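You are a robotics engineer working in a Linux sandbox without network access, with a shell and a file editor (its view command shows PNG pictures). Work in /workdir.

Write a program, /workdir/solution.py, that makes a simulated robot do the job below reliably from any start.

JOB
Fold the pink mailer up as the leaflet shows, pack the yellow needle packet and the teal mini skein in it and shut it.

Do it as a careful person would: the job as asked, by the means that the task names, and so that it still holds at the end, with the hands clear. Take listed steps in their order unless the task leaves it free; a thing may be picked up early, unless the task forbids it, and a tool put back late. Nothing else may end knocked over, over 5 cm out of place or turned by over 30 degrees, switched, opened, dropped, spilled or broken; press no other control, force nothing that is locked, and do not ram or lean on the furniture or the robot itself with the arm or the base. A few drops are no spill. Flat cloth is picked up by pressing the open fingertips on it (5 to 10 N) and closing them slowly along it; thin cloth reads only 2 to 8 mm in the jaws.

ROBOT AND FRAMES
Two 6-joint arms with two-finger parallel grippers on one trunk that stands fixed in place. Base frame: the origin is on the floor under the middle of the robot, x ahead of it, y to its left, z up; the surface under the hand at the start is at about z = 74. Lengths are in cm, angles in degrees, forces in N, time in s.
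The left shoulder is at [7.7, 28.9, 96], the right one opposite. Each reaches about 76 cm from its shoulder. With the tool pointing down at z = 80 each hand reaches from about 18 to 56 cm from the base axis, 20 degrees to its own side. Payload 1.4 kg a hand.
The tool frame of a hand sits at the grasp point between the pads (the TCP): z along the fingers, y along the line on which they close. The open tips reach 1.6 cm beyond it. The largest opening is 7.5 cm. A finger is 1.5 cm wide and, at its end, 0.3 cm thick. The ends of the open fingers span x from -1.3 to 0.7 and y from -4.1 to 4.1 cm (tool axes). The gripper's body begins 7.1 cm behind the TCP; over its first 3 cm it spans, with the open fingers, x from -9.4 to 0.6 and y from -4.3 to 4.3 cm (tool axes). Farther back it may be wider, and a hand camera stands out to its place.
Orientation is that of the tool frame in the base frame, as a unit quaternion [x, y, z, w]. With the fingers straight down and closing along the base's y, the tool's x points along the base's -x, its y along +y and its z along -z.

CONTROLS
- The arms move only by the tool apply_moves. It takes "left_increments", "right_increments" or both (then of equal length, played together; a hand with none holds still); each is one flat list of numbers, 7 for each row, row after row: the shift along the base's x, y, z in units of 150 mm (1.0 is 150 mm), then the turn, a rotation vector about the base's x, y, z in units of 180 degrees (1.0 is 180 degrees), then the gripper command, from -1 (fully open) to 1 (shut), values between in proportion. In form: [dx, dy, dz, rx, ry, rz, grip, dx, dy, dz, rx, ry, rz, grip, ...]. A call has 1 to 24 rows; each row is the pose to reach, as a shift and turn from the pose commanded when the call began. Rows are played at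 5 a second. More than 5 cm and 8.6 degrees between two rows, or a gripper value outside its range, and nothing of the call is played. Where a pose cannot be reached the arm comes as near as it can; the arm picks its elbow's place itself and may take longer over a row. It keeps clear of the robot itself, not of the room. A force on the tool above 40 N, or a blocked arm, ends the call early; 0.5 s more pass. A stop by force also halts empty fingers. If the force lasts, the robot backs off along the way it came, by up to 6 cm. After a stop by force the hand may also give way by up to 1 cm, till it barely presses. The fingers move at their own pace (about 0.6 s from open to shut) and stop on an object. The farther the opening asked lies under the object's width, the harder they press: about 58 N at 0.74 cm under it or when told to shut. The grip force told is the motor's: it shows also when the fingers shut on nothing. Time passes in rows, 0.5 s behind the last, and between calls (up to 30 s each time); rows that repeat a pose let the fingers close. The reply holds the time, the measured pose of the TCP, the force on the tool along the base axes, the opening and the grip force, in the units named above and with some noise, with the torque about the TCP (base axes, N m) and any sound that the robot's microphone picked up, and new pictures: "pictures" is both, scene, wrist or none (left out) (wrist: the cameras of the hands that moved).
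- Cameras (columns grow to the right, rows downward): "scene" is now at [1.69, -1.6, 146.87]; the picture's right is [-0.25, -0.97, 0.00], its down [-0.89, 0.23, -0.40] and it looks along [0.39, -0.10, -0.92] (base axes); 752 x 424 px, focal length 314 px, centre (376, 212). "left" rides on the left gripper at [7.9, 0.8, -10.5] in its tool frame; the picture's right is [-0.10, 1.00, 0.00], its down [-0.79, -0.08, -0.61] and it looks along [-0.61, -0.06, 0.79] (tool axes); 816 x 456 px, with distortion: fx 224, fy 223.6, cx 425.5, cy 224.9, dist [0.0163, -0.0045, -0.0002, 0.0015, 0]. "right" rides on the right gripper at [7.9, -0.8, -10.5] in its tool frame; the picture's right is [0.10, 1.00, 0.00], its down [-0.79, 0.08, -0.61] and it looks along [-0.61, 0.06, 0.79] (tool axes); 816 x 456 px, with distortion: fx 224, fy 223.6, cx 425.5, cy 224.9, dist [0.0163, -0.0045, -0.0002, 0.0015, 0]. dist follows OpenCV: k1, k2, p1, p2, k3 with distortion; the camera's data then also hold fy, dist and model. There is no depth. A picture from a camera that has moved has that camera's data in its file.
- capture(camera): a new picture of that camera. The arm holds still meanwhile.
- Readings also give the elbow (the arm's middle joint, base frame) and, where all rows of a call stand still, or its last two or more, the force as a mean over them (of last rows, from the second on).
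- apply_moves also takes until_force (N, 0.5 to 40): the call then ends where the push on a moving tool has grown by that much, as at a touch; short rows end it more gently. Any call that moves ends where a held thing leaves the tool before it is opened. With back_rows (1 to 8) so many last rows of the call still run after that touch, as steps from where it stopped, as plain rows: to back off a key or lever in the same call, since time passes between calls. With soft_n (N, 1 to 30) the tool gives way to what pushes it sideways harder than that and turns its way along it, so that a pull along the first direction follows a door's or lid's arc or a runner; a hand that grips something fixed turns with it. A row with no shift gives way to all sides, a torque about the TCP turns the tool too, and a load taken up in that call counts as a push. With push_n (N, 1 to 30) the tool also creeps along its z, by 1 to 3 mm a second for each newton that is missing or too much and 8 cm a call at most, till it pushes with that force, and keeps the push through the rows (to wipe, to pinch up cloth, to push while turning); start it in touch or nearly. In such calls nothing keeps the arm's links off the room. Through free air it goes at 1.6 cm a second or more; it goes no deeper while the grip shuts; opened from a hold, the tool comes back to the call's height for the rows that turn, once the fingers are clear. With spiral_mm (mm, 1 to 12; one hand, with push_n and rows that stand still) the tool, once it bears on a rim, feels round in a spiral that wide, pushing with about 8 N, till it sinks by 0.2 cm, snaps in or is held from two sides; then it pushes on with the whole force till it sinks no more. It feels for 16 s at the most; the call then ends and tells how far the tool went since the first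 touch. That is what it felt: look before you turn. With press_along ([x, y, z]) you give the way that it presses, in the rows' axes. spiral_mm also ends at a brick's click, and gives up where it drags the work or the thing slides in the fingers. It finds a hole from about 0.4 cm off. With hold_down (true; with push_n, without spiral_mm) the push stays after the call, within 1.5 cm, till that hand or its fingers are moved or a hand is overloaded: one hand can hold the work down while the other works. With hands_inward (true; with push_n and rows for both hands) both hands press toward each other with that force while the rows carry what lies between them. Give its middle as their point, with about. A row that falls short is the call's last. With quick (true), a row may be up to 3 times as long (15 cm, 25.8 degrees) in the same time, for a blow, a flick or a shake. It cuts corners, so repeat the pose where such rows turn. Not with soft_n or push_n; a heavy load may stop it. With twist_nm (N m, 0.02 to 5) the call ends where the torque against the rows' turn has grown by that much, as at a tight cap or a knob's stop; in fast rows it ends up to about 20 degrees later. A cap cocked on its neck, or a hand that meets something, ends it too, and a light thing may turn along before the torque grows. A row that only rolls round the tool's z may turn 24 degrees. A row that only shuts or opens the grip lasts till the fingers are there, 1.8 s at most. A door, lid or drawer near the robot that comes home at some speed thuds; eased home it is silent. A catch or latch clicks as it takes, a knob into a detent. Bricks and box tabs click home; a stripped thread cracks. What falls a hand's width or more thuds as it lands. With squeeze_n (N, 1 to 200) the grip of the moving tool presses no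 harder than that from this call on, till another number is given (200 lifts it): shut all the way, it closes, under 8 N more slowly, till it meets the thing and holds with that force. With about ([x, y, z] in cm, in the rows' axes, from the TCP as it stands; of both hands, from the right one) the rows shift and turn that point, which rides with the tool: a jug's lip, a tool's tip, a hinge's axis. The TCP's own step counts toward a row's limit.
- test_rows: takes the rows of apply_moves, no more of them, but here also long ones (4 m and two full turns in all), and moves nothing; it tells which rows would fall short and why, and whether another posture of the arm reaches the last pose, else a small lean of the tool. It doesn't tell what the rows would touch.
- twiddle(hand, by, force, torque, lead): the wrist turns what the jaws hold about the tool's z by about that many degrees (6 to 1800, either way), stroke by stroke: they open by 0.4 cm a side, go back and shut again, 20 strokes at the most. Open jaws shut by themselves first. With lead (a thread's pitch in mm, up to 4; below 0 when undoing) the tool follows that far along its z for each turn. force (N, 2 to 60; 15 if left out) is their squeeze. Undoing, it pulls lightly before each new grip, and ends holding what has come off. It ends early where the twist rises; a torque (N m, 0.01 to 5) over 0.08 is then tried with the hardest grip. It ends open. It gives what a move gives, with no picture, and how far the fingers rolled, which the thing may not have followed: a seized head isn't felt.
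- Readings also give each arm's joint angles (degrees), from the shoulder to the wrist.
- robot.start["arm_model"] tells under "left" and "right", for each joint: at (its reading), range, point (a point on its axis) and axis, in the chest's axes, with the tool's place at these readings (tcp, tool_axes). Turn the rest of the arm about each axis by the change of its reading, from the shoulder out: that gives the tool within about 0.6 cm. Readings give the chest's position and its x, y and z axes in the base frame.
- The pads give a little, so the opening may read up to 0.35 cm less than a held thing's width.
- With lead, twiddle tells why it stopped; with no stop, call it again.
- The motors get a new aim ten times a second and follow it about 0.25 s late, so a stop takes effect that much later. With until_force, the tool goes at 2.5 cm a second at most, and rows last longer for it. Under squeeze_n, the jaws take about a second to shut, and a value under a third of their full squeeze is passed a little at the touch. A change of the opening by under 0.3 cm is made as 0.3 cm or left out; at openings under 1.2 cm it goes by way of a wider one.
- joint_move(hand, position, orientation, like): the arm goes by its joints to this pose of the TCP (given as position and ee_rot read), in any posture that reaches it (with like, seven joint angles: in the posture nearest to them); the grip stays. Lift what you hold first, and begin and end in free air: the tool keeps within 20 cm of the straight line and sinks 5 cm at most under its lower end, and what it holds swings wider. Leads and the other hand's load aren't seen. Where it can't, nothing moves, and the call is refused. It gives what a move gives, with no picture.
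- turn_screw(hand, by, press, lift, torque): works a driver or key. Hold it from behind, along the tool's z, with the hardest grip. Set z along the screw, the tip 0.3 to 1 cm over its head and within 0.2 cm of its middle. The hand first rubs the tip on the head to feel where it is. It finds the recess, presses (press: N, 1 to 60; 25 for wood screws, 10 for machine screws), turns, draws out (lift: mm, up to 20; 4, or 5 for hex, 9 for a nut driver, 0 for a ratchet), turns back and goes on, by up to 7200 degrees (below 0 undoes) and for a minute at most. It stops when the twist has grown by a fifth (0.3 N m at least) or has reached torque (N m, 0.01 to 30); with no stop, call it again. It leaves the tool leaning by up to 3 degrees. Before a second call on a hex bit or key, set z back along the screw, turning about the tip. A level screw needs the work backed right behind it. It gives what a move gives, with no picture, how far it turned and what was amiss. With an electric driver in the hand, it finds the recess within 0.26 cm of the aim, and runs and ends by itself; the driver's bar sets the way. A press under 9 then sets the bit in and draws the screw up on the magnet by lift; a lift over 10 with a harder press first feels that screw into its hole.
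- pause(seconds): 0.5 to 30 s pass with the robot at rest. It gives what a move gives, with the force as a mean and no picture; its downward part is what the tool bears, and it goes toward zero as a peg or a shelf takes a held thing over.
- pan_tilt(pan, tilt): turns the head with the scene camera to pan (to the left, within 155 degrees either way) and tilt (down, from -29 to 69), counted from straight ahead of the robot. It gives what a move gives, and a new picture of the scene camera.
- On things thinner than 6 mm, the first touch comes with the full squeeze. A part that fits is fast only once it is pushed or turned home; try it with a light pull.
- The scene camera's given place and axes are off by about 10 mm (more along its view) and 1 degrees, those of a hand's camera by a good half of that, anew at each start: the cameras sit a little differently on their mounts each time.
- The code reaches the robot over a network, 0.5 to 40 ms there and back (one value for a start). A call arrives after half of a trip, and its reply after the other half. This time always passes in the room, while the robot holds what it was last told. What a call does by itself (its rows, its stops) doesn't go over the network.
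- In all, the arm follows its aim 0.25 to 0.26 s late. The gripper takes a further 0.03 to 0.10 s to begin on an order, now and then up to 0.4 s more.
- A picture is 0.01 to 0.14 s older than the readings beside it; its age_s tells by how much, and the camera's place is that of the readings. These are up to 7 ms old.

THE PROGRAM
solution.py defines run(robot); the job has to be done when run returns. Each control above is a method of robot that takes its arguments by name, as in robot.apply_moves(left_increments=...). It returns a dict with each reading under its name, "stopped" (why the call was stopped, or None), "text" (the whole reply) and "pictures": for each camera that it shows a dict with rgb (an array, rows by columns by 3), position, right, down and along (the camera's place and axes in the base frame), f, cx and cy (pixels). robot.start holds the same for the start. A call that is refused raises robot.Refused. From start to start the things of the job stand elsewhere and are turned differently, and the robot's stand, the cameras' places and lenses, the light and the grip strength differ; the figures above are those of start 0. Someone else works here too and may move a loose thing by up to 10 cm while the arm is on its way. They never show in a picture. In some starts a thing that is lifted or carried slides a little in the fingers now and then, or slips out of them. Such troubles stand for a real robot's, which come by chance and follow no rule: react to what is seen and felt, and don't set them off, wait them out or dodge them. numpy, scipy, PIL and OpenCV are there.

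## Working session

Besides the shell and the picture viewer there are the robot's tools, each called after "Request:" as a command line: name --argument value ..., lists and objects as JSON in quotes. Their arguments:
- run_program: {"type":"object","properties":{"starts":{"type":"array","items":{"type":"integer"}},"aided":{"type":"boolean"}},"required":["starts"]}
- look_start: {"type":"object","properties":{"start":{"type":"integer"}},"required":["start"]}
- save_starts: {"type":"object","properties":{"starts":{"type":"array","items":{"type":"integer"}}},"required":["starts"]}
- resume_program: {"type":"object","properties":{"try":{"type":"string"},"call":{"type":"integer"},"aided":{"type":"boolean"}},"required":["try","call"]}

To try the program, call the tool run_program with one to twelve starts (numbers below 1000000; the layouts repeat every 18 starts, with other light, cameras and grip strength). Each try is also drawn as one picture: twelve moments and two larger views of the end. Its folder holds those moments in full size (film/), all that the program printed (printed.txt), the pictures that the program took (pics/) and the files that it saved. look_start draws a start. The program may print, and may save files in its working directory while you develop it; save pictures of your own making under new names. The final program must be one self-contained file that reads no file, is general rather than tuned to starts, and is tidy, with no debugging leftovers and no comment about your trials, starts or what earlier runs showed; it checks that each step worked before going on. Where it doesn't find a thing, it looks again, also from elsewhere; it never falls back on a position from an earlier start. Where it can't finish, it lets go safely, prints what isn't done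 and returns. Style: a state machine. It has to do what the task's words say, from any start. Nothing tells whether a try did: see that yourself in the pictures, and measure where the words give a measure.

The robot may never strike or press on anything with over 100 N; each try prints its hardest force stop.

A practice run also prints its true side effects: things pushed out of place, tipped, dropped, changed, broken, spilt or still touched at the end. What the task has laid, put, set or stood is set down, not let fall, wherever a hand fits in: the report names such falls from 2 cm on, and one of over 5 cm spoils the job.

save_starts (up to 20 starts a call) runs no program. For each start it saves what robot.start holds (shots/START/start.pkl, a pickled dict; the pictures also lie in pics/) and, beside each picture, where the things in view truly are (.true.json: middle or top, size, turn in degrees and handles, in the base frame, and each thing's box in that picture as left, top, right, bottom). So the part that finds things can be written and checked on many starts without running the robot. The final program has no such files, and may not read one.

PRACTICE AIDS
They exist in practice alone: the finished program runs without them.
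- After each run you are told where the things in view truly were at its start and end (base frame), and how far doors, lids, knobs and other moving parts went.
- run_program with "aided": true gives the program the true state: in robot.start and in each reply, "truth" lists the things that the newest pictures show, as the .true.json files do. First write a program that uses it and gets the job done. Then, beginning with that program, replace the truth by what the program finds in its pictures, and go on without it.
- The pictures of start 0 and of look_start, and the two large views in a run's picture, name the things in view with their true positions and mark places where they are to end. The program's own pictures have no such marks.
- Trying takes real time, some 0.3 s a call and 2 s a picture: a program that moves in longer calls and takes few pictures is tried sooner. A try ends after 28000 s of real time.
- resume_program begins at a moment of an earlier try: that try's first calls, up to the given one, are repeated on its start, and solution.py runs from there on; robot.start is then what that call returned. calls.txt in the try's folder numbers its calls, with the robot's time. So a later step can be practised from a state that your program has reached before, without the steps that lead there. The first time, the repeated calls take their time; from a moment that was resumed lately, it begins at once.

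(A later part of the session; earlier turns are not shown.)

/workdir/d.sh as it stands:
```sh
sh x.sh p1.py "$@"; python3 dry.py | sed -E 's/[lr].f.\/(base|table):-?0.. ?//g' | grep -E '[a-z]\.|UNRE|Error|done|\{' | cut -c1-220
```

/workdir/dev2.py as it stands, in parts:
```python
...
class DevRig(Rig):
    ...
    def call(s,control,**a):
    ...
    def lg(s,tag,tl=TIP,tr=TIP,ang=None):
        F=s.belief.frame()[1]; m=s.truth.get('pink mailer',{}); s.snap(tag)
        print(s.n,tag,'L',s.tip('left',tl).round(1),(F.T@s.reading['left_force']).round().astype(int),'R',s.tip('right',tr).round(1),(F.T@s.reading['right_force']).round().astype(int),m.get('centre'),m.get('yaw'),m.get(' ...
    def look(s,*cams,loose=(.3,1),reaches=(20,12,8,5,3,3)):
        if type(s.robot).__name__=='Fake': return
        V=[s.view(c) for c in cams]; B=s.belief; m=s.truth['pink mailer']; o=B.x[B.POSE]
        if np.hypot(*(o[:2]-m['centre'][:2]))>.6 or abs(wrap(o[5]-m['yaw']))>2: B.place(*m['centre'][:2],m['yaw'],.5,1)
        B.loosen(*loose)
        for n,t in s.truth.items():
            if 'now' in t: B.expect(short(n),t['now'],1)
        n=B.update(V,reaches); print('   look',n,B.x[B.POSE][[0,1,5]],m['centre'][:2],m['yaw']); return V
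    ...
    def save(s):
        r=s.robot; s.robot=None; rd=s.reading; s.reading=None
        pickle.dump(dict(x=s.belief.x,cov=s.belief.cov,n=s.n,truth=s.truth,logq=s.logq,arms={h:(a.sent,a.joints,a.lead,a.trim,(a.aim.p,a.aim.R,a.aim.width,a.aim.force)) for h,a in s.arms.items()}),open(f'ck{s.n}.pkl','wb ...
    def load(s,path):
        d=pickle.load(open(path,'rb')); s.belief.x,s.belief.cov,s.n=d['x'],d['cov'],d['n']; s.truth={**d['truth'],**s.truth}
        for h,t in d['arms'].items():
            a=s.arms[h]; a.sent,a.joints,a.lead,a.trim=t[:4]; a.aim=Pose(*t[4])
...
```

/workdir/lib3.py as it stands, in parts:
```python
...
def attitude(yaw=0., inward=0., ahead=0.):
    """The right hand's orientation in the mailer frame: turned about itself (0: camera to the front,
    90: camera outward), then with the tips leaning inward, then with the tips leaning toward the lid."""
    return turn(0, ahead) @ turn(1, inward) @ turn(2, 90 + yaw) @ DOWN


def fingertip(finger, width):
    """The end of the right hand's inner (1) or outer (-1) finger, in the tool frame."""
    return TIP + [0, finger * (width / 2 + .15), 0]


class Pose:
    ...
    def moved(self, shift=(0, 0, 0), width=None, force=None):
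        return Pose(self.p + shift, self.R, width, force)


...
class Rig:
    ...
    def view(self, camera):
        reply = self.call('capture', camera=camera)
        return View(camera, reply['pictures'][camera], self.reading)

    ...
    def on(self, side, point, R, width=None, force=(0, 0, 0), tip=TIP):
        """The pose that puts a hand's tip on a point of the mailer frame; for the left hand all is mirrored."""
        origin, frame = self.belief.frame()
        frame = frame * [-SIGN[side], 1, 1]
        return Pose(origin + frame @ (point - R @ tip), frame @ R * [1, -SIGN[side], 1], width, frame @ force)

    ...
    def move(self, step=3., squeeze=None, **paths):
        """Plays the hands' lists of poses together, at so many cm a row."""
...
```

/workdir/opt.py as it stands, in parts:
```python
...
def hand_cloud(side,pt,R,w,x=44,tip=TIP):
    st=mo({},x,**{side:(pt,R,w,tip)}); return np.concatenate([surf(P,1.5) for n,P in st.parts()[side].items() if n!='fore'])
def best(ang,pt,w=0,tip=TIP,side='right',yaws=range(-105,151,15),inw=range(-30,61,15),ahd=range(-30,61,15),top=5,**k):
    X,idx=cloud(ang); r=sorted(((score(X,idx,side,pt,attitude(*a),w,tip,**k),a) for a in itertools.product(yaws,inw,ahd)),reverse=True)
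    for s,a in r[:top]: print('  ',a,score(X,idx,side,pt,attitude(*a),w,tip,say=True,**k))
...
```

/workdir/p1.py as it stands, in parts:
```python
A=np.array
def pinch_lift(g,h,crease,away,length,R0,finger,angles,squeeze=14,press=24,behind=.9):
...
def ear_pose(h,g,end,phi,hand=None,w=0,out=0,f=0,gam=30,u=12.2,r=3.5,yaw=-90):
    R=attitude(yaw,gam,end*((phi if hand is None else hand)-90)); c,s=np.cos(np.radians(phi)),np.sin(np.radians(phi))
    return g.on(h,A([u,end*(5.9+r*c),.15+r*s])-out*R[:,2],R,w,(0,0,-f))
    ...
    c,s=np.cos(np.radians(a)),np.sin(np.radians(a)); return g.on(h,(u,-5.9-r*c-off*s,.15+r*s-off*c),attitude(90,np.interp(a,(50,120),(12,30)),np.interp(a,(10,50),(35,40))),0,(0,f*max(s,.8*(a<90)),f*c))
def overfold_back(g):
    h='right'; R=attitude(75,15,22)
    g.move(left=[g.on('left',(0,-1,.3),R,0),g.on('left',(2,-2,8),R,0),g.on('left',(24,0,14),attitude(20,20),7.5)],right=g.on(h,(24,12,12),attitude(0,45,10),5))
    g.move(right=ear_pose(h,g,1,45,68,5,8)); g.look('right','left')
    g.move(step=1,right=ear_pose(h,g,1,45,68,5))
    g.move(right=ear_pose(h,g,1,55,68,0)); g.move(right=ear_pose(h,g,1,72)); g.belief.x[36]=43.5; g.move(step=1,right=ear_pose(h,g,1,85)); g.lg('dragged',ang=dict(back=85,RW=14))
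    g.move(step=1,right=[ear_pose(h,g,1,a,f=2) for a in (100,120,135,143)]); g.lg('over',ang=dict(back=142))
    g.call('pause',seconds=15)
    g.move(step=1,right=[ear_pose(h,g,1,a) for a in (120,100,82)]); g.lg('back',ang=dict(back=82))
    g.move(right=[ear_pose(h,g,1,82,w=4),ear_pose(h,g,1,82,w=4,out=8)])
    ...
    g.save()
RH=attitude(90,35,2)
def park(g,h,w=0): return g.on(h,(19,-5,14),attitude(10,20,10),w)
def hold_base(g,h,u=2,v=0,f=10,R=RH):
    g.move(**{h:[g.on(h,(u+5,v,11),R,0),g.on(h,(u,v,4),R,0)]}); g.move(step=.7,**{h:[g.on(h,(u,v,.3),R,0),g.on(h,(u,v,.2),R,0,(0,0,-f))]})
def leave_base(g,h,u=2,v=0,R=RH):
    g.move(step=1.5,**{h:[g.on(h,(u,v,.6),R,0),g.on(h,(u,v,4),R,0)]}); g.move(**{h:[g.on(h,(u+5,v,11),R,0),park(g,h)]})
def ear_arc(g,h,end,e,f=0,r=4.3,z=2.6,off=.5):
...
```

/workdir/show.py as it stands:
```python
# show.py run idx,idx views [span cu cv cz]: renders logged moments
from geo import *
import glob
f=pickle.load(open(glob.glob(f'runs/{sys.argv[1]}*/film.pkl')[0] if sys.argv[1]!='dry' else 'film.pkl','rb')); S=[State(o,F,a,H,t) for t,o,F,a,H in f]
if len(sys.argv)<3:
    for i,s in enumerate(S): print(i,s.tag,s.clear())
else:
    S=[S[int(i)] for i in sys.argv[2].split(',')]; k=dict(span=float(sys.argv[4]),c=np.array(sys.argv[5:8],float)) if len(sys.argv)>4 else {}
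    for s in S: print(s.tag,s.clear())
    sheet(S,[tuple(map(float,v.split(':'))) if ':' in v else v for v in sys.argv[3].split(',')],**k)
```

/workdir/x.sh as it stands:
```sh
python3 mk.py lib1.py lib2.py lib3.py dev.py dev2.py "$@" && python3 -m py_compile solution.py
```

Request:
resume_program --try "028_start6" --call 169 --aided true

```text
start 6: the program ran to its end; ended at 376 s after 33 calls; force stops 0; side effects: kit box is still touched; kit box right inner is still touched; picture: runs/029_start6/film.png
truly, at the start (base frame, cm): pink mailer middle [42.3, -0.2, 74.1], turned -72.0 degrees; yellow needle packet middle [32.3, -41.0, 74.8], turned -42.0 degrees; pink mailer inside top [42.7, -0.1, 74.3], turned -72.0 degrees; teal mini skein middle [47.6, 26.1, 75.7], turned -33.0 degrees; pink mailer left front ear middle [30.3, 8.1, 74.1], turned to -0.0 degrees (shut 90.0, open 0.0); pink mailer right front ear middle [37.4, -14.0, 74.1], turned to -0.0 degrees (shut 90.0, open 0.0); pink mailer left outer wall middle [38.5, 11.7, 74.1], turned to -0.0 degrees (shut 90.0, open 0.0); pink mailer left wall top middle [37.4, 15.0, 74.1], turned to 0.0 degrees (shut 90.0, open 0.0); pink mailer left inner wall middle [36.4, 18.3, 74.1], turned to 0.0 degrees (shut 90.0, open 0.0); pink mailer front wall middle [33.8, -3.0, 74.1], turned to 0.0 degrees (shut 90.0, open 0.0); pink mailer right outer wall middle [46.2, -12.1, 74.1], turned to -0.0 degrees (shut 90.0, open 0.0); pink mailer right wall top middle [47.3, -15.4, 74.1], turned to 0.0 degrees (shut 90.0, open 0.0); pink mailer right inner wall middle [48.3, -18.7, 74.1], turned to 0.0 degrees (shut 90.0, open 0.0); pink mailer left back ear middle [47.3, 13.6, 74.1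], turned to 0.0 degrees (shut 90.0, open 0.0); pink mailer back wall middle [51.0, 2.6, 74.1], turned to -0.0 degrees (shut 90.0, open 0.0); pink mailer right back ear middle [54.4, -8.5, 74.1], turned to 0.0 degrees (shut 90.0, open 0.0)
truly, at the end (base frame, cm): pink mailer middle [44.2, -0.3, 74.1], turned -88.0 degrees; yellow needle packet middle [32.3, -41.0, 74.8], turned -42.0 degrees; pink mailer inside top [44.6, -0.2, 74.3], turned -88.0 degrees; teal mini skein middle [43.4, 24.3, 75.8], turned -57.0 degrees; pink mailer right inner wall middle [44.6, -9.3, 81.4], turned to 70.4 degrees (shut 90.0, open 0.0); pink mailer right wall top middle [44.7, -12.3, 80.2], turned to 28.9 degrees (shut 90.0, open 0.0); pink mailer left front ear middle [39.8, 8.8, 77.7], turned to 84.8 degrees (shut 90.0, open 0.0); pink mailer right front ear middle [40.6, -9.7, 77.7], turned to 84.7 degrees (shut 90.0, open 0.0); pink mailer front wall middle [37.6, -0.5, 77.2], turned to 76.8 degrees (shut 90.0, open 0.0); pink mailer left back ear middle [47.9, 9.2, 77.7], turned to 83.1 degrees (shut 90.0, open 0.0); pink mailer right outer wall middle [44.7, -10.9, 77.0], turned to 64.7 degrees (shut 90.0, open 0.0); pink mailer right back ear middle [48.7, -9.4, 77.7], turned to 82.9 degrees (shut 90.0, open 0.0); pink mailer back wall middle [50.9, 0.0, 77.2], turned to 76.4 degrees (shut 90.0, open 0.0); pink mailer left outer wall middle [43.7, 12.2, 74.2], turned to 0.0 degrees (shut 90.0, open 0.0); pink mailer right lid wing middle [53.0, -10.4, 86.0], turned to 13.3 degrees (shut 90.0, open 0.0); pink mailer left wall top middle [43.6, 15.7, 74.2], turned to -0.0 degrees (shut 90.0, open 0.0)
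truly, parts that move: pink mailer left front ear turns from 90 (shut) to 0 (open) degrees: -0 at the start, -0.7 to 143 on the way, 84.8 at the end; pink mailer right front ear turns from 90 (shut) to 0 (open) degrees: -0 at the start, -0.7 to 142 on the way, 84.7 at the end; pink mailer left outer wall turns from 90 (shut) to 0 (open) degrees: -0 at the start, -0 to -0 on the way, 0 at the end; pink mailer left wall top turns from 90 (shut) to 0 (open) degrees: 0 at the start, 0 to 0.3 on the way, -0 at the end; pink mailer left inner wall turns from 90 (shut) to 0 (open) degrees: 0 at the start, 0 to 0.1 on the way, -0 at the end; pink mailer front wall turns from 90 (shut) to 0 (open) degrees: 0 at the start, 0 to 91.3 on the way, 76.8 at the end; pink mailer right outer wall turns from 90 (shut) to 0 (open) degrees: -0 at the start, -0.2 to 93.8 on the way, 64.7 at the end; pink mailer right wall top turns from 90 (shut) to 0 (open) degrees: 0 at the start, 0 to 54 on the way, 28.9 at the end
3 RO=11 RT=10
187 a40 L [-3.2 -0.4  0.3] [-5 -1 21] R [16.6 -0.1  8.9] [ 2  1 -2] [44.2, -0.2, 74.1] -88.0 0 back=73 front=76 LBE=83 LFE=85 lid=-1 RBE=83 RFE=84 RI=23 RW=13 RO=37 RT=10
188 r55/28 L [-3.2 -0.4  0.3] [-5 -1 22] R [13.8 -0.4 10.9] [2 0 0] [44.2, -0.2, 74.1] -88.0 0 back=73 front=76 LBE=83 LFE=85 lid=-1 RBE=83 RFE=84 RI=21 RW=13 RO=55 RT=9
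189 r70/28 L [-3.2 -0.4  0.3] [-5 -1 21] R [10.9 -0.4 11.7] [ 1  1 -1] [44.2, -0.2, 74.1] -88.0 0 back=73 front=76 LBE=83 LFE=85 lid=-1 RBE=83 RFE=84 RI=19 RW=13 RO=71 RT=8
190 r90/30 L [-3.1 -0.4  0.3] [-5 -3 21] R [ 6.9 -0.5 11.3] [ 2 -1  0] [44.2, -0.2, 74.1] -88.0 0 back=73 front=76 LBE=83 LFE=85 lid=-1 RBE=92 RFE=92 RI=20 RW=13 RO=91 RT=9
191 r90/50 L [-3.1 -0.4  0.3] [-5 -1 20] R [ 5.4 -0.4 10.6] [1 1 2] [44.2, -0.2, 74.1] -88.0 0 back=73 front=76 LBE=83 LFE=85 lid=-1 RBE=102 RFE=103 RI=28 RW=13 RO=94 RT=15
192 r90/70 L [-3.1 -0.4  0.3] [-5 -1 20] R [ 4.3 -0.5  9. ] [ 0 -1  2] [44.2, -0.2, 74.1] -88.0 0 back=73 front=76 LBE=83 LFE=85 lid=-1 RBE=103 RFE=105 RI=30 RW=13 RO=94 RT=34
193 r90/90 L [-3.1 -0.4  0.3] [-4 -3 20] R [ 3.8 -0.4  7.3] [ 1 -2  4] [44.2, -0.2, 74.1] -88.0 0 back=74 front=76 LBE=83 LFE=85 lid=-1 RBE=105 RFE=105 RI=31 RW=13 RO=94 RT=54
194 r90/110 L [-3.1 -0.4  0.3] [-5 -2 21] R [3.6 0.2 5.9] [-1  1  1] [44.2, -0.2, 74.1] -88.0 0 back=74 front=76 LBE=83 LFE=85 lid=-1 RBE=104 RFE=103 RI=52 RW=13 RO=93 RT=51
195 r90/130 L [-3.1 -0.4  0.3] [-4 -2 20] R [4.4 0.5 4.3] [ 1 -1  5] [44.2, -0.2, 74.1] -88.0 0 back=74 front=75 LBE=83 LFE=85 lid=-1 RBE=99 RFE=99 RI=84 RW=13 RO=92 RT=41
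196 r90/150 L [-3.1 -0.4  0.3] [-4 -1 20] R [5.7 0.8 3.4] [ 3 -4 16] [44.2, -0.2, 74.1] -88.0 0 back=74 front=75 LBE=83 LFE=85 lid=-1 RBE=93 RFE=93 RI=107 RW=13 RO=91 RT=33
saved 196
197 w2 L [-3.1 -0.4  0.2] [-4 -2 19] R [7.9 0.8 2.8] [  3 -11  32] [44.2, -0.2, 74.1] -88.0 0 back=74 front=76 LBE=83 LFE=85 lid=-1 RBE=92 RFE=92 RI=108 RW=13 RO=90 RT=32
199 w3.22 L [-3.1 -0.4  0.2] [-4 -1 20] R [8.1 1.  3.1] [  3 -11  27] [44.2, -0.2, 74.1] -88.0 0 back=76 front=76 LBE=83 LFE=85 lid=-1 RBE=89 RFE=89 RI=112 RW=13 RO=89 RT=33
200 open L [-3.1 -0.4  0.2] [-5  0 22] R [7.7 1.3 2.6] [-1 -1  6] [44.2, -0.2, 74.1] -88.0 0 back=76 front=77 LBE=83 LFE=85 lid=-1 RBE=89 RFE=89 RI=109 RW=13 RO=89 RT=34
   look 74 [ 44.17  -0.42 -87.76] [44.2, -0.3] -88.0
202 up L [-3.2 -0.8  0.2] [-4 -2 21] R [ 8.4 -0.1  8.6] [1 0 1] [44.2, -0.3, 74.1] -88.0 0 back=76 front=77 LBE=83 LFE=85 lid=-1 RBE=83 RFE=85 RI=70 RW=13 RO=65 RT=29
saved 202
```

```bash
cd /workdir; cat > pr.sh <<'EOF'
# pr.sh side [n]: compact printed log of the last run
d=$(ls -d runs/* | tail -1); case $1 in R) e='s/L \[[^]]*\] \[[^]]*\] R /R /';; L) e='s/ R \[[^]]*\] \[[^]]*\] / /';; *) e='';; esac
sed -E "$e; s/, 74.1\]/]/; s/ +/ /g; s/\[ /[/g" $d/printed.txt | head -${2:-99} | cut -c1-200
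EOF
sh pr.sh R 12
```

```text
169 start R [18.9 -5.2 14. ] [0 2 0] [44.1, 0.0] -88.0 0 back=73 front=75 LBE=83 LFE=85 lid=-1 RBE=83 RFE=84 RW=13 RT=1
170 over R [19.6 -1. 2.9] [1 0 2] [44.1, 0.0] -88.0 0 back=73 front=75 LBE=83 LFE=85 lid=-1 RBE=83 RFE=84 RW=13 RT=1
172 pinched R [19.5 -0.8 -0.2] [4 -1 27] [44.2, -0.4, 74.2] -88.0 0 back=73 front=75 LBE=83 LFE=85 lid=-1 RBE=82 RFE=84 RW=13
173 th6 w6.32 R [19.4 -0.7 0.1] [5 -2 27] [44.2, -0.4, 74.2] -88.0 0 back=73 front=75 LBE=83 LFE=85 lid=-1 RBE=82 RFE=84 RI=5 RW=13 RT=1
174 th12 w6.29 R [19.3 -0.6 0.5] [4 -1 27] [44.2, -0.4, 74.2] -88.0 0 back=73 front=75 LBE=83 LFE=85 lid=-1 RBE=82 RFE=84 RI=9 RW=13 RT=3
175 th18 w6.29 R [19.2 -0.6 0.8] [3 -1 26] [44.2, -0.4, 74.2] -88.0 0 back=73 front=75 LBE=83 LFE=85 lid=-1 RBE=82 RFE=84 RI=12 RW=13 RT=5
176 th24 w6.26 R [19.1 -0.5 1.1] [3 -1 25] [44.2, -0.4, 74.2] -88.0 0 back=73 front=75 LBE=83 LFE=85 lid=-1 RBE=82 RFE=84 RI=17 RW=13 RT=7
177 th30 w6.23 R [18.9 -0.5 1.4] [3 -1 23] [44.1, -0.4, 74.2] -88.0 0 back=73 front=75 LBE=83 LFE=85 lid=-1 RBE=82 RFE=84 RI=23 RW=13 RT=7
178 th35 w6.20 R [18.7 -0.5 1.7] [2 -1 23] [44.1, -0.4, 74.2] -88.0 0 back=73 front=75 LBE=83 LFE=85 lid=-1 RBE=82 RFE=84 RI=28 RW=13 RT=7
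180 open R [18.6 0.4 6. ] [0 0 -1] [44.2, -0.2] -88.0 0 back=73 front=75 LBE=83 LFE=85 lid=-1 RBE=83 RFE=85 RI=9 RW=13 RT=1
 look 206 [43.77 -0.33 -87.21] [44.2, -0.2] -88.0
saved 182
```

```bash
cd /workdir; python3 show.py 029 | sed -n 19,26p | cut -c1-250; python3 show.py 029 21,23 front,right,top 18 7 0 5
```

```text
18 193 r90/90 l.f+/base:-0.2 l.f+/table:-0.0 l.f-/base:-0.2 l.f-/table:-0.0 r.f+/RI:-0.1
19 194 r90/110 l.f+/base:-0.2 l.f+/table:-0.0 l.f-/base:-0.2 l.f-/table:-0.0 r.f+/RI:0.0 r.f-/RO:0.1
20 195 r90/130 l.f+/base:-0.2 l.f+/table:-0.0 l.f-/base:-0.2 l.f-/table:-0.0 r.f+/RI:-0.1 r.f-/RO:0.0 r.f-/RT:0.4 l.f+/r.body:3.0
21 196 r90/150 l.f+/base:-0.2 l.f+/table:-0.0 l.f-/base:-0.2 l.f-/table:-0.0 r.f+/RI:-0.2 r.f-/RFE:0.6 r.f-/RBE:0.6 r.f-/RO:0.0 r.f-/RT:0.1 r.f-/RI:0.5 l.f-/r.body:2.7
22 197 w2 l.f+/base:-0.2 l.f+/table:-0.1 l.f-/base:-0.2 l.f-/table:-0.1 r.f+/RI:-0.4 r.f-/RO:0.4 r.f-/RT:0.4 l.f-/r.body:3.1
23 199 w3.22 l.f+/base:-0.2 l.f+/table:-0.1 l.f-/base:-0.2 l.f-/table:-0.1 r.f+/RI:-0.3 r.f-/RBE:0.6 r.f-/RO:0.3 r.f-/RT:0.4 l.f-/r.body:3.4
24 200 open l.f+/base:-0.2 l.f+/table:-0.0 l.f-/base:-0.2 l.f-/table:-0.1 r.f+/RI:-0.2 r.f-/RBE:0.6 r.f-/RO:0.3 r.f-/RT:0.4 l.f-/r.f+:3.0
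25 202 up l.f+/base:-0.2 l.f+/table:-0.0 l.f-/base:-0.2 l.f-/table:-0.1 r.f+/RI:0.0
196 r90/150 l.f+/base:-0.2 l.f+/table:-0.0 l.f-/base:-0.2 l.f-/table:-0.0 r.f+/RI:-0.2 r.f-/RFE:0.6 r.f-/RBE:0.6 r.f-/RO:0.0 r.f-/RT:0.1 r.f-/RI:0.5 l.f-/r.body:2.7
199 w3.22 l.f+/base:-0.2 l.f+/table:-0.1 l.f-/base:-0.2 l.f-/table:-0.1 r.f+/RI:-0.3 r.f-/RBE:0.6 r.f-/RO:0.3 r.f-/RT:0.4 l.f-/r.body:3.4
```

View /workdir/v/a.png

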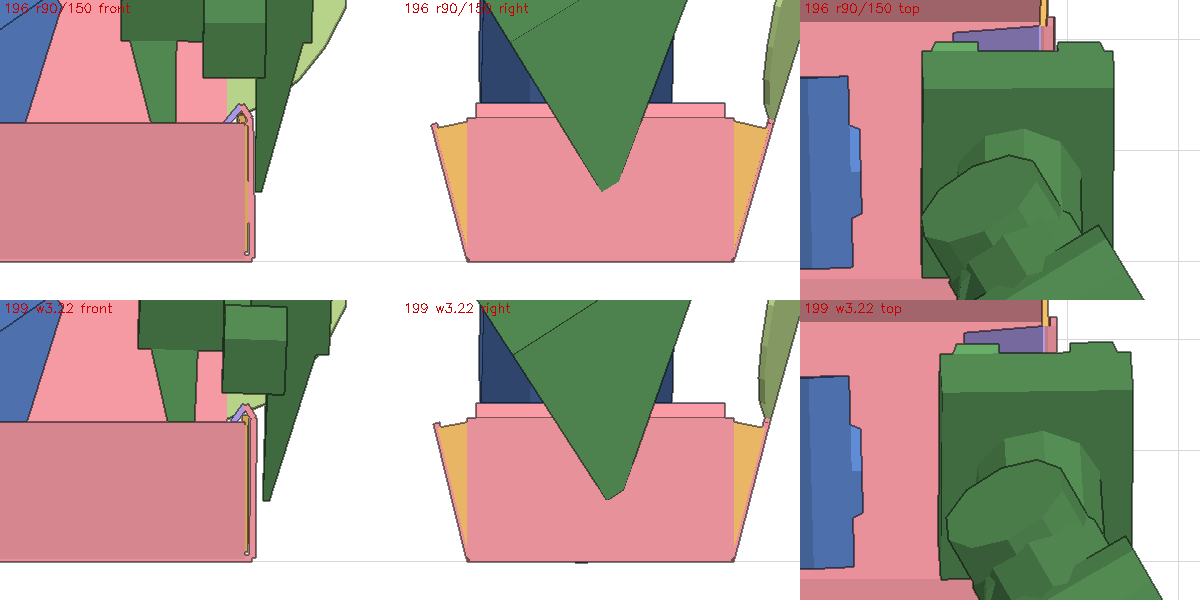

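```bash
cd /workdir
cat > t10.py <<'EOF'
from opt import *
phi=138; R=attitude(-90,30,phi-90); c,s=np.cos(np.radians(phi)),np.sin(np.radians(phi))
O=hand_cloud('right',(12.2,5.9+3.5*c,.15+3.5*s),R,3)
for a in (138,158):
    c,s=np.cos(np.radians(a)),np.sin(np.radians(a)); pt=(2,5.9+5.2*c+.4*s,.15+5.2*s-.4*c); print(a,np.round(pt,1))
    best(dict(back=a,RW=14),pt,side='left',other=O,top=8,inw=range(0,46,15),ahd=range(-30,31,15),yaws=range(-90,136,30))
EOF
python3 t10.py
```

```text
138 [2.  2.3 3.9]
   (120, 30, -15) f-/lid:2.4 body/LW:2.4 f+/lid:3.1
   (-30, 30, -15) body/LW:2.3 f+/lid:2.4 q:2.6
   (90, 30, -15) f-/lid:2.1 body/lid:2.5 q:3.1
   (-60, 0, 0) f+/lid:2.1 body/lid:2.1 cam/flap:2.7
   (-60, 15, 0) body/lid:1.9 f+/lid:2.4 f-/back:3.1
   (90, 15, 0) body/lid:1.9 f-/back:2.1 f+/lid:3.1
   (120, 45, -30) body/LW:1.9 f-/back:2.2 cam/LI:2.3
   (60, 15, 0) f-/lid:1.9 body/lid:2.2 cam/LW:2.8
158 [2.  1.2 2.5]
   (30, 15, 0) f-/lid:3.2 f+/back:3.4 q:4.0
   (-30, 0, 0) q:3.1 f+/lid:3.1 f-/back:3.3
   (120, 30, -15) f-/back:3.1 body/LW:3.4 f+/back:3.6
   (-60, 0, 0) cam/other:3.0 f-/back:3.0 f+/lid:3.2
   (-30, 15, 0) f+/lid:2.8 f-/back:3.1 body/lid:3.8
   (90, 15, 0) f-/lid:2.8 f+/back:3.4 body/other:3.8
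   (90, 30, -15) f-/back:2.8 f+/back:3.3 q:3.9
   (30, 30, 0) f+/back:2.8 cam/LW:3.2 f-/lid:3.4
```

```bash
cd /workdir; python3 - <<'EOF'
s=open('p1.py').read()
a=s.index('def overfold_back'); b=s.index('RH=attitude(90,35,2)\ndef park')
new='''def overfold_back(g,top=158):
    h='right'; R=attitude(75,15,22); RP=attitude(70,18,-3)
    g.move(left=[g.on('left',(0,-1,.3),R,0),g.on('left',(2,-2,8),R,0),g.on('left',(24,0,14),attitude(20,20),7.5)],right=g.on(h,(24,12,12),attitude(0,45,10),5))
    g.move(right=ear_pose(h,g,1,45,68,5,8)); g.look('right','left')
    g.move(step=1,right=ear_pose(h,g,1,45,68,5))
    g.move(right=ear_pose(h,g,1,55,68,0)); g.move(right=ear_pose(h,g,1,72)); g.belief.x[36]=44.5; g.move(step=1,right=ear_pose(h,g,1,85)); g.lg('dragged',ang=dict(back=85,RW=14))
    g.move(step=1,right=[ear_pose(h,g,1,a,f=2) for a in (100,120,136)]); g.lg('over',ang=dict(back=135))
    def press(a,f,off=.45):
        c,s=np.cos(np.radians(a)),np.sin(np.radians(a)); return g.on('left',(2,5.9+5.2*c+off*s,.15+5.2*s-off*c),RP,0,(0,-.6*f*s,f*c))
    g.move(left=[g.on('left',(22,4,14),RP,0),g.on('left',(5,4,12),RP,0),press(135,0,2.5)]); g.lg('above')
    g.move(step=.7,left=press(135,4)); g.lg('touch')
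    g.move(step=.7,right=ear_pose(h,g,1,136,w=2.8)); g.lg('loose')
    for a in (145,152,top): g.move(step=.4,left=press(a,9)); g.lg(f'p{a}',ang=dict(back=a,RBE=130-a,LBE=130-a))
    g.call('pause',seconds=15); g.lg('15s')
    g.move(step=.6,left=[press(145,4),press(135,4)]); g.move(step=.7,right=ear_pose(h,g,1,136)); g.lg('regrip',ang=dict(back=135,RBE=0,LBE=0))
    g.move(left=[press(135,0,2.5),g.on('left',(5,4,12),RP,0),g.on('left',(22,4,14),RP,0),park(g,'left')])
    g.move(step=1,right=[ear_pose(h,g,1,a) for a in (120,105,92)]); g.lg('back',ang=dict(back=92))
    g.move(right=[ear_pose(h,g,1,92,w=4),ear_pose(h,g,1,92,w=4,out=8)]); g.lg('released')
def front_wall(g,top=157):
    h='right'; U=6; HP=(-3,2)
    g.move(right=[g.on(h,(20,0,14),attitude(0,20),7.5),g.on(h,(10,-8,10),attitude(60,20),7.5)],left=park(g,'left',7.5)); g.call('pause',seconds=.5); g.view('scene'); g.look('right','left'); g.lg('look',ang=dict(back=90,RW=14))
    g.save()
    pinch_lift(g,h,(6,-5.9),(0,-1),6.26,attitude(90,25,6),-1,(6,12,18,23,28),squeeze=19,press=25,behind=.75)
    g.look('right')
    def arc(a,f,back=0):
        ahead=np.interp(a,(10,50),(38,45)); psi=np.radians(max(a,90-ahead)); d=np.interp(a,(50,100),(.7,1.1)); w=np.interp(a,(60,130),(2.2,1.3)); inward=np.interp(a,(20,110),(8,38)); a=np.radians(a)
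        n=A([0,np.sin(psi),np.cos(psi)]); p=A([U,-5.9-6.26*np.cos(a)+d*np.cos(psi),.15+6.26*np.sin(a)-d*np.sin(psi)])-.3*n+[0,-back,0]
        p[2]=max(p[2],.55)
        return g.on(h,p,attitude(90,inward,ahead),w,f*n,fingertip(1,w))
    def holder(fv,f=10): return g.on('left',(*HP,.2),RH,0,(0,-fv,-f))
    T=fingertip(1,2.2)
    g.move(right=arc(9,0,1).moved((0,0,3),2.2)); g.lg('ready',tr=T,ang=dict(front=10))
    hold_base(g,'left',*HP)
    g.move(step=.7,right=arc(9,0,1)); g.lg('before',tr=T)
    g.move(step=.5,right=arc(9,3),left=holder(1)); g.lg('under',tr=T)
    for a in (20,40,60,80,100,125,140,150,top):
        g.move(step=.8,right=[arc(x,5.5 if a<130 else 9) for x in (a-7,a)],left=holder(2)); g.lg(f'a{a}',tr=T,ang=dict(front=a))
    g.call('pause',seconds=15);  g.lg('15s',tr=T)
    g.move(step=1,right=[arc(x,0) for x in (140,120,100,80,60)],left=holder(0)); g.lg('back',tr=T,ang=dict(front=90))
    g.move(right=[g.arms['right'].aim.moved((-1,0,3)),park(g,'right')]); leave_base(g,'left',*HP); g.view('scene'); g.look('right','left'); g.save()
'''
open('p1.py','w').write(s[:a]+new+s[b:])
EOF
cat > e24.py <<'EOF'
def run(robot):
    g=DevRig(robot); g.load('/workdir/runs/022_start6/ck72.pkl')
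    overfold_back(g); front_wall(g)
EOF
sh d.sh e24.py
```

```text
0 dragged r.f+/RBE:-0.1 r.f-/RBE:-0.1
1 over r.f+/RBE:-0.2 r.f-/RBE:-0.1
2 above r.f+/RBE:-0.2 r.f-/RBE:-0.1
3 touch l.f+/back:0.0 l.f-/back:-0.0 l.f-/lid:0.3 r.f+/RBE:-0.2 r.f-/RBE:-0.1
4 loose l.f+/back:0.0 l.f-/back:-0.0 l.f-/lid:0.3
5 p145 l.f+/back:0.1 l.f-/back:0.0 l.f-/lid:0.4 r.f+/RBE:0.3
6 p152 l.f+/back:0.1 l.f-/back:0.0 l.f-/lid:0.4 r.f+/RBE:0.1
7 p158 l.f+/back:0.1 l.f-/back:0.0 l.f-/lid:0.4 r.f+/RBE:-0.1
8 15s l.f+/back:0.1 l.f-/back:0.0 l.f-/lid:0.4 r.f+/RBE:-0.1
9 regrip l.f+/back:0.0 l.f-/back:-0.0 l.f-/lid:0.3 r.f+/RBE:-0.2 r.f-/RBE:-0.1
10 back r.f+/RBE:-0.1 r.f-/RBE:-0.1
14 pinched r.f+/front:-0.4 r.f-/front:-0.2 
15 th6 w3.00 r.f+/front:-0.3 r.f-/front:-0.2 
16 th12 w3.00 r.f+/front:-0.1 r.f-/front:-0.1 
17 th18 w3.00 r.f+/front:0.3 r.f-/front:-0.1
18 th23 w3.00 r.f-/front:0.0
19 th28 w3.00 r.f-/front:0.2
22 before l.body/back:-0.1 l.body/lid:-0.3 l.swaym/lid:-0.5 l.swaym/flap:-0.4 r.swaym/platform:2.2
23 under l.body/back:-0.1 l.body/lid:-0.3 l.swaym/lid:-0.5 l.swaym/flap:-0.4 r.f+/front:-0.0 r.swaym/platform:2.6
24 a20 l.body/back:-0.1 l.body/lid:-0.3 l.swaym/lid:-0.5 l.swaym/flap:-0.4 r.f+/front:0.0 r.swaym/platform:2.9
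25 a40 l.body/back:-0.1 l.body/lid:-0.3 l.swaym/lid:-0.5 l.swaym/flap:-0.4 r.f+/front:0.0
26 a60 l.body/back:-0.1 l.body/lid:-0.3 l.swaym/lid:-0.5 l.swaym/flap:-0.4 r.f+/front:-0.0
27 a80 l.body/back:-0.1 l.body/lid:-0.3 l.swaym/lid:-0.5 l.swaym/flap:-0.4 r.f+/front:-0.1
28 a100 l.body/back:-0.1 l.body/lid:-0.3 l.swaym/lid:-0.5 l.swaym/flap:-0.4 r.f+/front:-0.1 l.body/r.f-:2.9
29 a125 l.body/back:-0.1 l.body/lid:-0.3 l.swaym/lid:-0.5 l.swaym/flap:-0.4 r.f+/front:-0.1 r.f-/front:0.2 l.body/r.f-:2.0
30 a140 l.body/back:-0.1 l.body/lid:-0.3 l.swaym/lid:-0.5 l.swaym/flap:-0.4 r.f+/front:-0.1 r.f-/front:0.2 l.body/r.f-:1.7
31 a150 l.body/back:-0.1 l.body/lid:-0.3 l.swaym/lid:-0.5 l.swaym/flap:-0.4 r.f+/front:-0.1 r.f-/front:0.3 l.f-/r.f-:1.4
32 a157 l.body/back:-0.1 l.body/lid:-0.3 l.swaym/lid:-0.5 l.swaym/flap:-0.4 r.f+/front:-0.1 r.f-/front:0.4 l.f-/r.f-:1.4
33 15s l.body/back:-0.1 l.body/lid:-0.3 l.swaym/lid:-0.5 l.swaym/flap:-0.4 r.f+/front:-0.1 r.f-/front:0.4 l.f-/r.f-:1.4
34 back l.body/back:-0.1 l.body/lid:-0.3 l.swaym/lid:-0.5 l.swaym/flap:-0.4
dry done {}
```

```bash
cd /workdir; python3 - <<'EOF'
s=open('p1.py').read()
s=s.replace("HP=(-3,2)","HP=(-3,1.8)").replace("g.lg('ready',tr=T,ang=dict(front=10))","g.lg('ready',tr=T,ang=dict(front=10,back=85))")
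s=s.replace("g.move(**{h:[g.on(h,(u+5,v,11),R,0),g.on(h,(u,v,4),R,0)]}); g.move(step=.7","g.move(**{h:[g.on(h,(u+5,-1,11),R,0),g.on(h,(u,-1,4),R,0),g.on(h,(u,v,2),R,0)]}); g.move(step=.7")
s=s.replace("g.on(h,(u,v,4),R,0)]}); g.move(**{h:[g.on(h,(u+5,v,11),R,0),park","g.on(h,(u,v,2),R,0),g.on(h,(u,-1,4),R,0)]}); g.move(**{h:[g.on(h,(u+5,-1,11),R,0),park")
open('p1.py','w').write(s)
EOF
sh d.sh e24.py | grep -E 'a157|done'
```

```text
32 a157 l.body/back:0.4 l.body/lid:0.4 r.f+/front:-0.1 r.f-/front:0.4 l.f-/r.f-:1.3
dry done {}
```

Request:
resume_program --try "022_start6" --call 72 --aided true

```text
start 6: the program ran to its end; ended at 225 s after 59 calls; force stops 2, the hardest at 46 N; side effects: none; picture: runs/030_start6/film.png
truly, at the start (base frame, cm): pink mailer middle [42.3, -0.2, 74.1], turned -72.0 degrees; yellow needle packet middle [32.3, -41.0, 74.8], turned -42.0 degrees; pink mailer inside top [42.7, -0.1, 74.3], turned -72.0 degrees; teal mini skein middle [47.6, 26.1, 75.7], turned -33.0 degrees; pink mailer left front ear middle [30.3, 8.1, 74.1], turned to -0.0 degrees (shut 90.0, open 0.0); pink mailer right front ear middle [37.4, -14.0, 74.1], turned to -0.0 degrees (shut 90.0, open 0.0); pink mailer left outer wall middle [38.5, 11.7, 74.1], turned to -0.0 degrees (shut 90.0, open 0.0); pink mailer left wall top middle [37.4, 15.0, 74.1], turned to 0.0 degrees (shut 90.0, open 0.0); pink mailer left inner wall middle [36.4, 18.3, 74.1], turned to 0.0 degrees (shut 90.0, open 0.0); pink mailer front wall middle [33.8, -3.0, 74.1], turned to 0.0 degrees (shut 90.0, open 0.0); pink mailer right outer wall middle [46.2, -12.1, 74.1], turned to -0.0 degrees (shut 90.0, open 0.0); pink mailer right wall top middle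 [47.3, -15.4, 74.1], turned to 0.0 degrees (shut 90.0, open 0.0); pink mailer right inner wall middle [48.3, -18.7, 74.1], turned to 0.0 degrees (shut 90.0, open 0.0); pink mailer left back ear middle [47.3, 13.6, 74.1], turned to 0.0 degrees (shut 90.0, open 0.0); pink mailer back wall middle [51.0, 2.6, 74.1], turned to -0.0 degrees (shut 90.0, open 0.0); pink mailer right back ear middle [54.4, -8.5, 74.1], turned to 0.0 degrees (shut 90.0, open 0.0)
truly, at the end (base frame, cm): pink mailer middle [37.4, 0.0, 74.1], turned -70.0 degrees; yellow needle packet middle [32.3, -41.0, 74.8], turned -42.0 degrees; pink mailer inside top [37.7, 0.2, 74.3], turned -70.0 degrees; teal mini skein middle [47.6, 26.2, 75.7], turned -32.0 degrees; pink mailer left inner wall middle [30.7, 18.3, 74.2], turned to -0.1 degrees (shut 90.0, open 0.0); pink mailer right inner wall middle [44.0, -18.2, 74.2], turned to -0.0 degrees (shut 90.0, open 0.0); pink mailer left wall top middle [31.9, 15.1, 74.2], turned to 0.1 degrees (shut 90.0, open 0.0); pink mailer right wall top middle [42.8, -15.0, 74.2], turned to 0.8 degrees (shut 90.0, open 0.0); pink mailer left front ear middle [25.0, 7.9, 74.2], turned to 0.2 degrees (shut 90.0, open 0.0); pink mailer right lid wing middle [49.6, -6.7, 85.8], turned to 13.5 degrees (shut 90.0, open 0.0); pink mailer left outer wall middle [33.1, 11.8, 74.2], turned to 0.0 degrees (shut 90.0, open 0.0); pink mailer right front ear middle [32.9, -13.9, 74.2], turned to 1.0 degrees (shut 90.0, open 0.0); pink mailer right outer wall middle [41.6, -11.7, 74.2], turned to 0.1 degrees (shut 90.0, open 0.0); pink mailer left lid wing middle [42.9, 13.2, 85.6], turned to 0.0 degrees (shut 90.0, open 0.0); pink mailer left back ear middle [39.9, 13.3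, 77.0], turned to -1.0 degrees (shut 90.0, open 0.0); pink mailer right back ear middle [47.8, -8.5, 77.0], turned to -1.0 degrees (shut 90.0, open 0.0)
truly, parts that move: pink mailer left front ear turns from 90 (shut) to 0 (open) degrees: -0 at the start, -0 to 0.2 on the way, 0.2 at the end; pink mailer right front ear turns from 90 (shut) to 0 (open) degrees: -0 at the start, -0 to 7.2 on the way, 1 at the end; pink mailer left outer wall turns from 90 (shut) to 0 (open) degrees: -0 at the start, -0.4 to 0.1 on the way, 0 at the end; pink mailer left wall top turns from 90 (shut) to 0 (open) degrees: 0 at the start, 0 to 0.3 on the way, 0.1 at the end; pink mailer left inner wall turns from 90 (shut) to 0 (open) degrees: 0 at the start, -0.2 to 0 on the way, -0.1 at the end; pink mailer front wall turns from 90 (shut) to 0 (open) degrees: 0 at the start, 0 to 1.3 on the way, 0.1 at the end; pink mailer right outer wall turns from 90 (shut) to 0 (open) degrees: -0 at the start, -0 to 8.2 on the way, 0.1 at the end; pink mailer right wall top turns from 90 (shut) to 0 (open) degrees: 0 at the start, 0 to 2.1 on the way, 0.8 at the end
=1 RW=14 RT=1
106 th28 w2.91 L [-17.    9.6  14. ] [0 0 0] R [ 6.6 -9.8  0.8] [-2 -4 12] [36.4, -0.2, 74.2] -71.0 0 back=74 LBE=-1 lid=1 RBE=-1 RFE=1 RW=14 RT=1
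108 open L [-17.    9.6  14. ] [-1  0  0] R [ 5.9 -8.8  5.4] [ 0  0 -1] [37.2, 0.3, 74.2] -70.0 0 back=71 LBE=-1 lid=1 RBE=-1 RFE=1 RW=14 RT=1
   look 86 [ 36.85   0.13 -70.12] [37.2, 0.3] -70.0
   SAYS 110 right hand out of reach, approached as far as the arm can: row 9 (row 9: the arm would meet the robot's body; short by 0.7 cm and 7.0 degrees)
110 ready L [-16.8   9.4  14. ] [0 1 0] R [  6.5 -13.5   3.5] [0 0 0] [37.2, 0.3, 74.2] -70.0 0 back=71 LBE=-1 lid=1 RBE=-1 RFE=1 RW=14 RT=1
113 before L [2.9 1.6 0.3] [-6 -1 23] R [  6.5 -13.4   0.7] [ 0 -1  1] [37.3, 0.1, 74.1] -70.0 0 back=71 LBE=-1 lid=1 RBE=-1 RFE=1 RW=14 RT=1
114 under L [2.9 1.5 0.3] [-7 -1 24] R [  6.1 -11.4   1.2] [ 0 -2  1] [37.3, 0.1, 74.1] -70.0 0 back=71 LBE=-1 lid=1 RBE=-1 RFE=1 RW=14 RT=1
115 a20 L [2.9 1.4 0.3] [-6  0 23] R [  6.2 -10.6   2.7] [ 0  0 -1] [37.3, 0.1, 74.1] -70.0 0 back=71 LBE=-1 lid=1 RBE=-1 RFE=1 RW=14 RT=1
116 a40 L [2.9 1.4 0.3] [-7 -1 23] R [ 6.1 -9.1  5.2] [-1  1  0] [37.3, 0.1, 74.1] -70.0 0 back=71 LBE=-1 lid=1 RBE=-1 RFE=1 RW=14 RT=1
117 a60 L [2.9 1.4 0.3] [-6  0 24] R [ 6.2 -7.   6.9] [ 0 -1  0] [37.3, 0.1, 74.1] -70.0 0 back=71 LBE=-1 lid=1 RBE=-1 RFE=1 RW=14 RT=1
118 a80 L [2.9 1.4 0.3] [-7 -1 24] R [ 6.3 -5.2  7.5] [ 2 -2  0] [37.3, 0.1, 74.1] -70.0 0 back=71 LBE=-1 lid=1 RBE=-1 RFE=1 RW=14 RT=1
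119 a100 L [2.9 1.4 0.3] [-7 -1 23] R [ 6.9 -4.   6.5] [-1 -1  1] [37.3, 0.1, 74.1] -70.0 0 back=71 LBE=-1 lid=1 RBE=-1 RFE=1 RW=14 RT=1
120 a125 L [2.9 1.4 0.3] [-7 -1 23] R [ 7.  -2.6  5. ] [-1 -1  0] [37.3, 0.1, 74.1] -70.0 0 back=71 LBE=-1 lid=1 RBE=-1 RFE=1 RW=14 RT=1
121 a140 L [2.9 1.4 0.3] [-7  0 23] R [ 7.2 -2.5  3.3] [-1 -1  1] [37.3, 0.1, 74.1] -70.0 0 back=71 LBE=-1 lid=1 RBE=-1 RFE=1 RW=14 RT=1
122 a150 L [2.9 1.4 0.3] [-6  0 23] R [ 7.3 -2.3  2. ] [1 0 1] [37.3, 0.1, 74.1] -70.0 0 back=71 LBE=-1 lid=1 RBE=-1 RFE=1 RW=14 RT=1
123 a157 L [2.9 1.4 0.3] [-7 -1 23] R [ 7.4 -2.5  1. ] [ 0 -1  1] [37.3, 0.1, 74.1] -70.0 0 back=71 LBE=-1 lid=1 RBE=-1 RFE=1 RW=14 RT=1
124 15s L [3.  1.4 0.3] [-6  0 23] R [ 7.4 -2.5  1. ] [ 0 -1  1] [37.4, 0.0, 74.1] -70.0 0 back=71 LBE=-1 lid=1 RBE=-1 RFE=1 RW=14 RT=1
125 back L [3.  1.5 0.4] [-4 -1 21] R [ 6.5 -9.6  4.6] [-1  1 -1] [37.4, 0.0, 74.1] -70.0 0 back=71 LBE=-1 lid=1 RBE=-1 RFE=1 RW=14 RT=1
   look 390 [ 37.3   -0.   -70.12] [37.4, 0.0] -70.0
saved 131
```

```bash
cd /workdir; sh pr.sh B 26
```

```text
 look 228 [33.27 -0.01 -90.9 ] [33.4, -0.1] -91.0
80 dragged L [-23.7 -11.5 14.1] [0 -1 0] R [12.2 5.9 3.6] [-1 -2 1] [45.0, 0.9, 74.5] -96.0 2 back=83 front=1 lid=1 RBE=-5 RFE=2 RW=14 RO=2
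81 over L [-23.7 -11.5 14.1] [0 0 0] R [11.7 2.9 2.8] [0 -2 5] [44.5, 1.3, 75.9] -95.0 10 back=135 front=1 lid=1 RBE=-11 RFE=7 RW=14 RO=8 RT=2
82 above L [-2.1 3.8 5.6] [0 0 0] R [11.8 3. 2.8] [-1 -1 6] [44.6, 1.3, 75.9] -95.0 10 back=135 front=1 LBE=-1 lid=1 RBE=-11 RFE=7 RW=14 RO=8 RT=2
83 touch L [-2.2 2.3 4. ] [1 4 2] R [11.8 2.9 2.7] [0 -4 6] [43.5, 0.9, 74.8] -89.0 4 back=137 front=1 LBE=-2 lid=1 RBE=-5 RFE=3 RW=14 RO=4 RT=1
84 loose L [-2.1 2.1 4.1] [-2 -1 -1] R [12.2 3.1 2.3] [0 -1 0] [40.5, 0.4] -86.0 0 back=102 front=1 LBE=-1 RBE=1 RFE=1 RW=14 RT=1
85 p145 L [-2.6 0.4 2.8] [1 2 0] R [12.2 3.1 2.3] [0 -1 0] [38.8, 0.3] -80.0 0 back=99 front=1 LBE=-1 lid=1 RBE=-1 RFE=1 RW=14 RT=1
86 p152 L [-2.6 0.2 2.3] [2 3 -1] R [12.2 3.1 2.3] [0 0 1] [37.9, 0.0] -77.0 0 back=94 front=1 LBE=-1 lid=1 RBE=-1 RFE=1 RW=14 RT=1
87 p158 L [-2.6 0.1 1.8] [2 3 -1] R [12.2 3.1 2.3] [0 -1 0] [37.3, -0.2] -75.0 0 back=91 front=1 LBE=-1 lid=1 RBE=-1 RFE=1 RW=14 RT=1
88 15s L [-2.6 0.2 1.9] [1 1 0] R [12.2 3.2 2.3] [0 0 1] [36.8, -0.5] -73.0 0 back=88 front=1 LBE=-1 lid=1 RBE=-1 RFE=1 RW=14 RT=1
90 regrip L [-2.3 1.8 3.9] [-2 -3 1] R [12.3 3.2 2.2] [1 0 1] [36.5, -0.1] -70.0 0 back=84 front=1 LBE=-1 lid=1 RBE=-1 RFE=1 RW=14 RT=1
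92 back L [-19. -5. 14.] [-1 1 0] R [12.2 6.3 3.7] [0 -1 1] [36.4, -0.1] -71.0 0 back=74 front=1 LBE=-1 lid=1 RBE=-1 RFE=1 RW=14 RT=1
93 released L [-19. -5. 14.] [0 1 1] R [16.1 5.7 10.5] [0 0 -2] [36.4, -0.1] -71.0 0 back=74 front=1 LBE=-1 lid=1 RBE=-1 RFE=1 RW=14 RT=1
 look 290 [36.45 -0.1 -70.85] [36.4, -0.1] -71.0
98 look L [-17. 9.6 14. ] [-1 1 0] R [9.1 -3.3 9.9] [0 2 0] [36.4, -0.1] -71.0 0 back=74 front=1 LBE=-1 lid=1 RBE=-1 RFE=1 RW=14 RT=1
saved 98
99 over L [-17. 9.6 14. ] [0 0 -1] R [6.1 -9.2 2.4] [0 0 0] [36.4, -0.1] -71.0 0 back=74 front=1 LBE=-1 lid=1 RBE=-1 RFE=1 RW=14 RT=1
 STOP 100 stopped in row 7 (right hand): the force on the tool passed its limit at 46 N (the readings are from after the stop); the commanded pose is now the me
 STOP 101 stopped in row 9 (right hand): the force on the tool passed its limit at 45 N (the readings are from after the stop); the commanded pose is now the me
101 pinched L [-17. 9.6 14. ] [0 0 0] R [6.2 -10.6 0.4] [0 2 8] [36.4, -0.1] -71.0 0 back=74 LBE=-1 lid=1 RBE=-1 RFE=1 RW=14 RT=1
102 th6 w3.07 L [-17. 9.6 14. ] [0 0 0] R [6.6 -10.9 -0.1] [1 0 31] [36.4, -0.2, 74.2] -71.0 0 back=74 LBE=-1 lid=1 RBE=-1 RFE=1 RW=14 RT=1
103 th12 w2.94 L [-17. 9.6 14. ] [0 0 0] R [6.7 -10.4 0.2] [0 -2 26] [36.4, -0.2, 74.2] -71.0 0 back=74 LBE=-1 lid=1 RBE=-1 RFE=1 RW=14 RT=1
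104 th18 w2.94 L [-17. 9.6 14. ] [1 1 0] R [6.6 -10.1 0.5] [0 -1 22] [36.4, -0.2, 74.2] -71.0 0 back=74 LBE=-1 lid=1 RBE=-1 RFE=1 RW=14 RT=1
105 th23 w2.91 L [-17. 9.6 14. ] [1 -1 -1] R [6.6 -10. 0.7] [-1 -2 15] [36.4, -0.2, 74.2] -71.0 0 back=74 LBE=-1 lid=1 RBE=-1 RFE=1 RW=14 RT=1
106 th28 w2.91 L [-17. 9.6 14. ] [0 0 0] R [6.6 -9.8 0.8] [-2 -4 12] [36.4, -0.2, 74.2] -71.0 0 back=74 LBE=-1 lid=1 RBE=-1 RFE=1 RW=14 RT=1
108 open L [-17. 9.6 14. ] [-1 0 0] R [5.9 -8.8 5.4] [0 0 -1] [37.2, 0.3, 74.2] -70.0 0 back=71 LBE=-1 lid=1 RBE=-1 RFE=1 RW=14 RT=1
```

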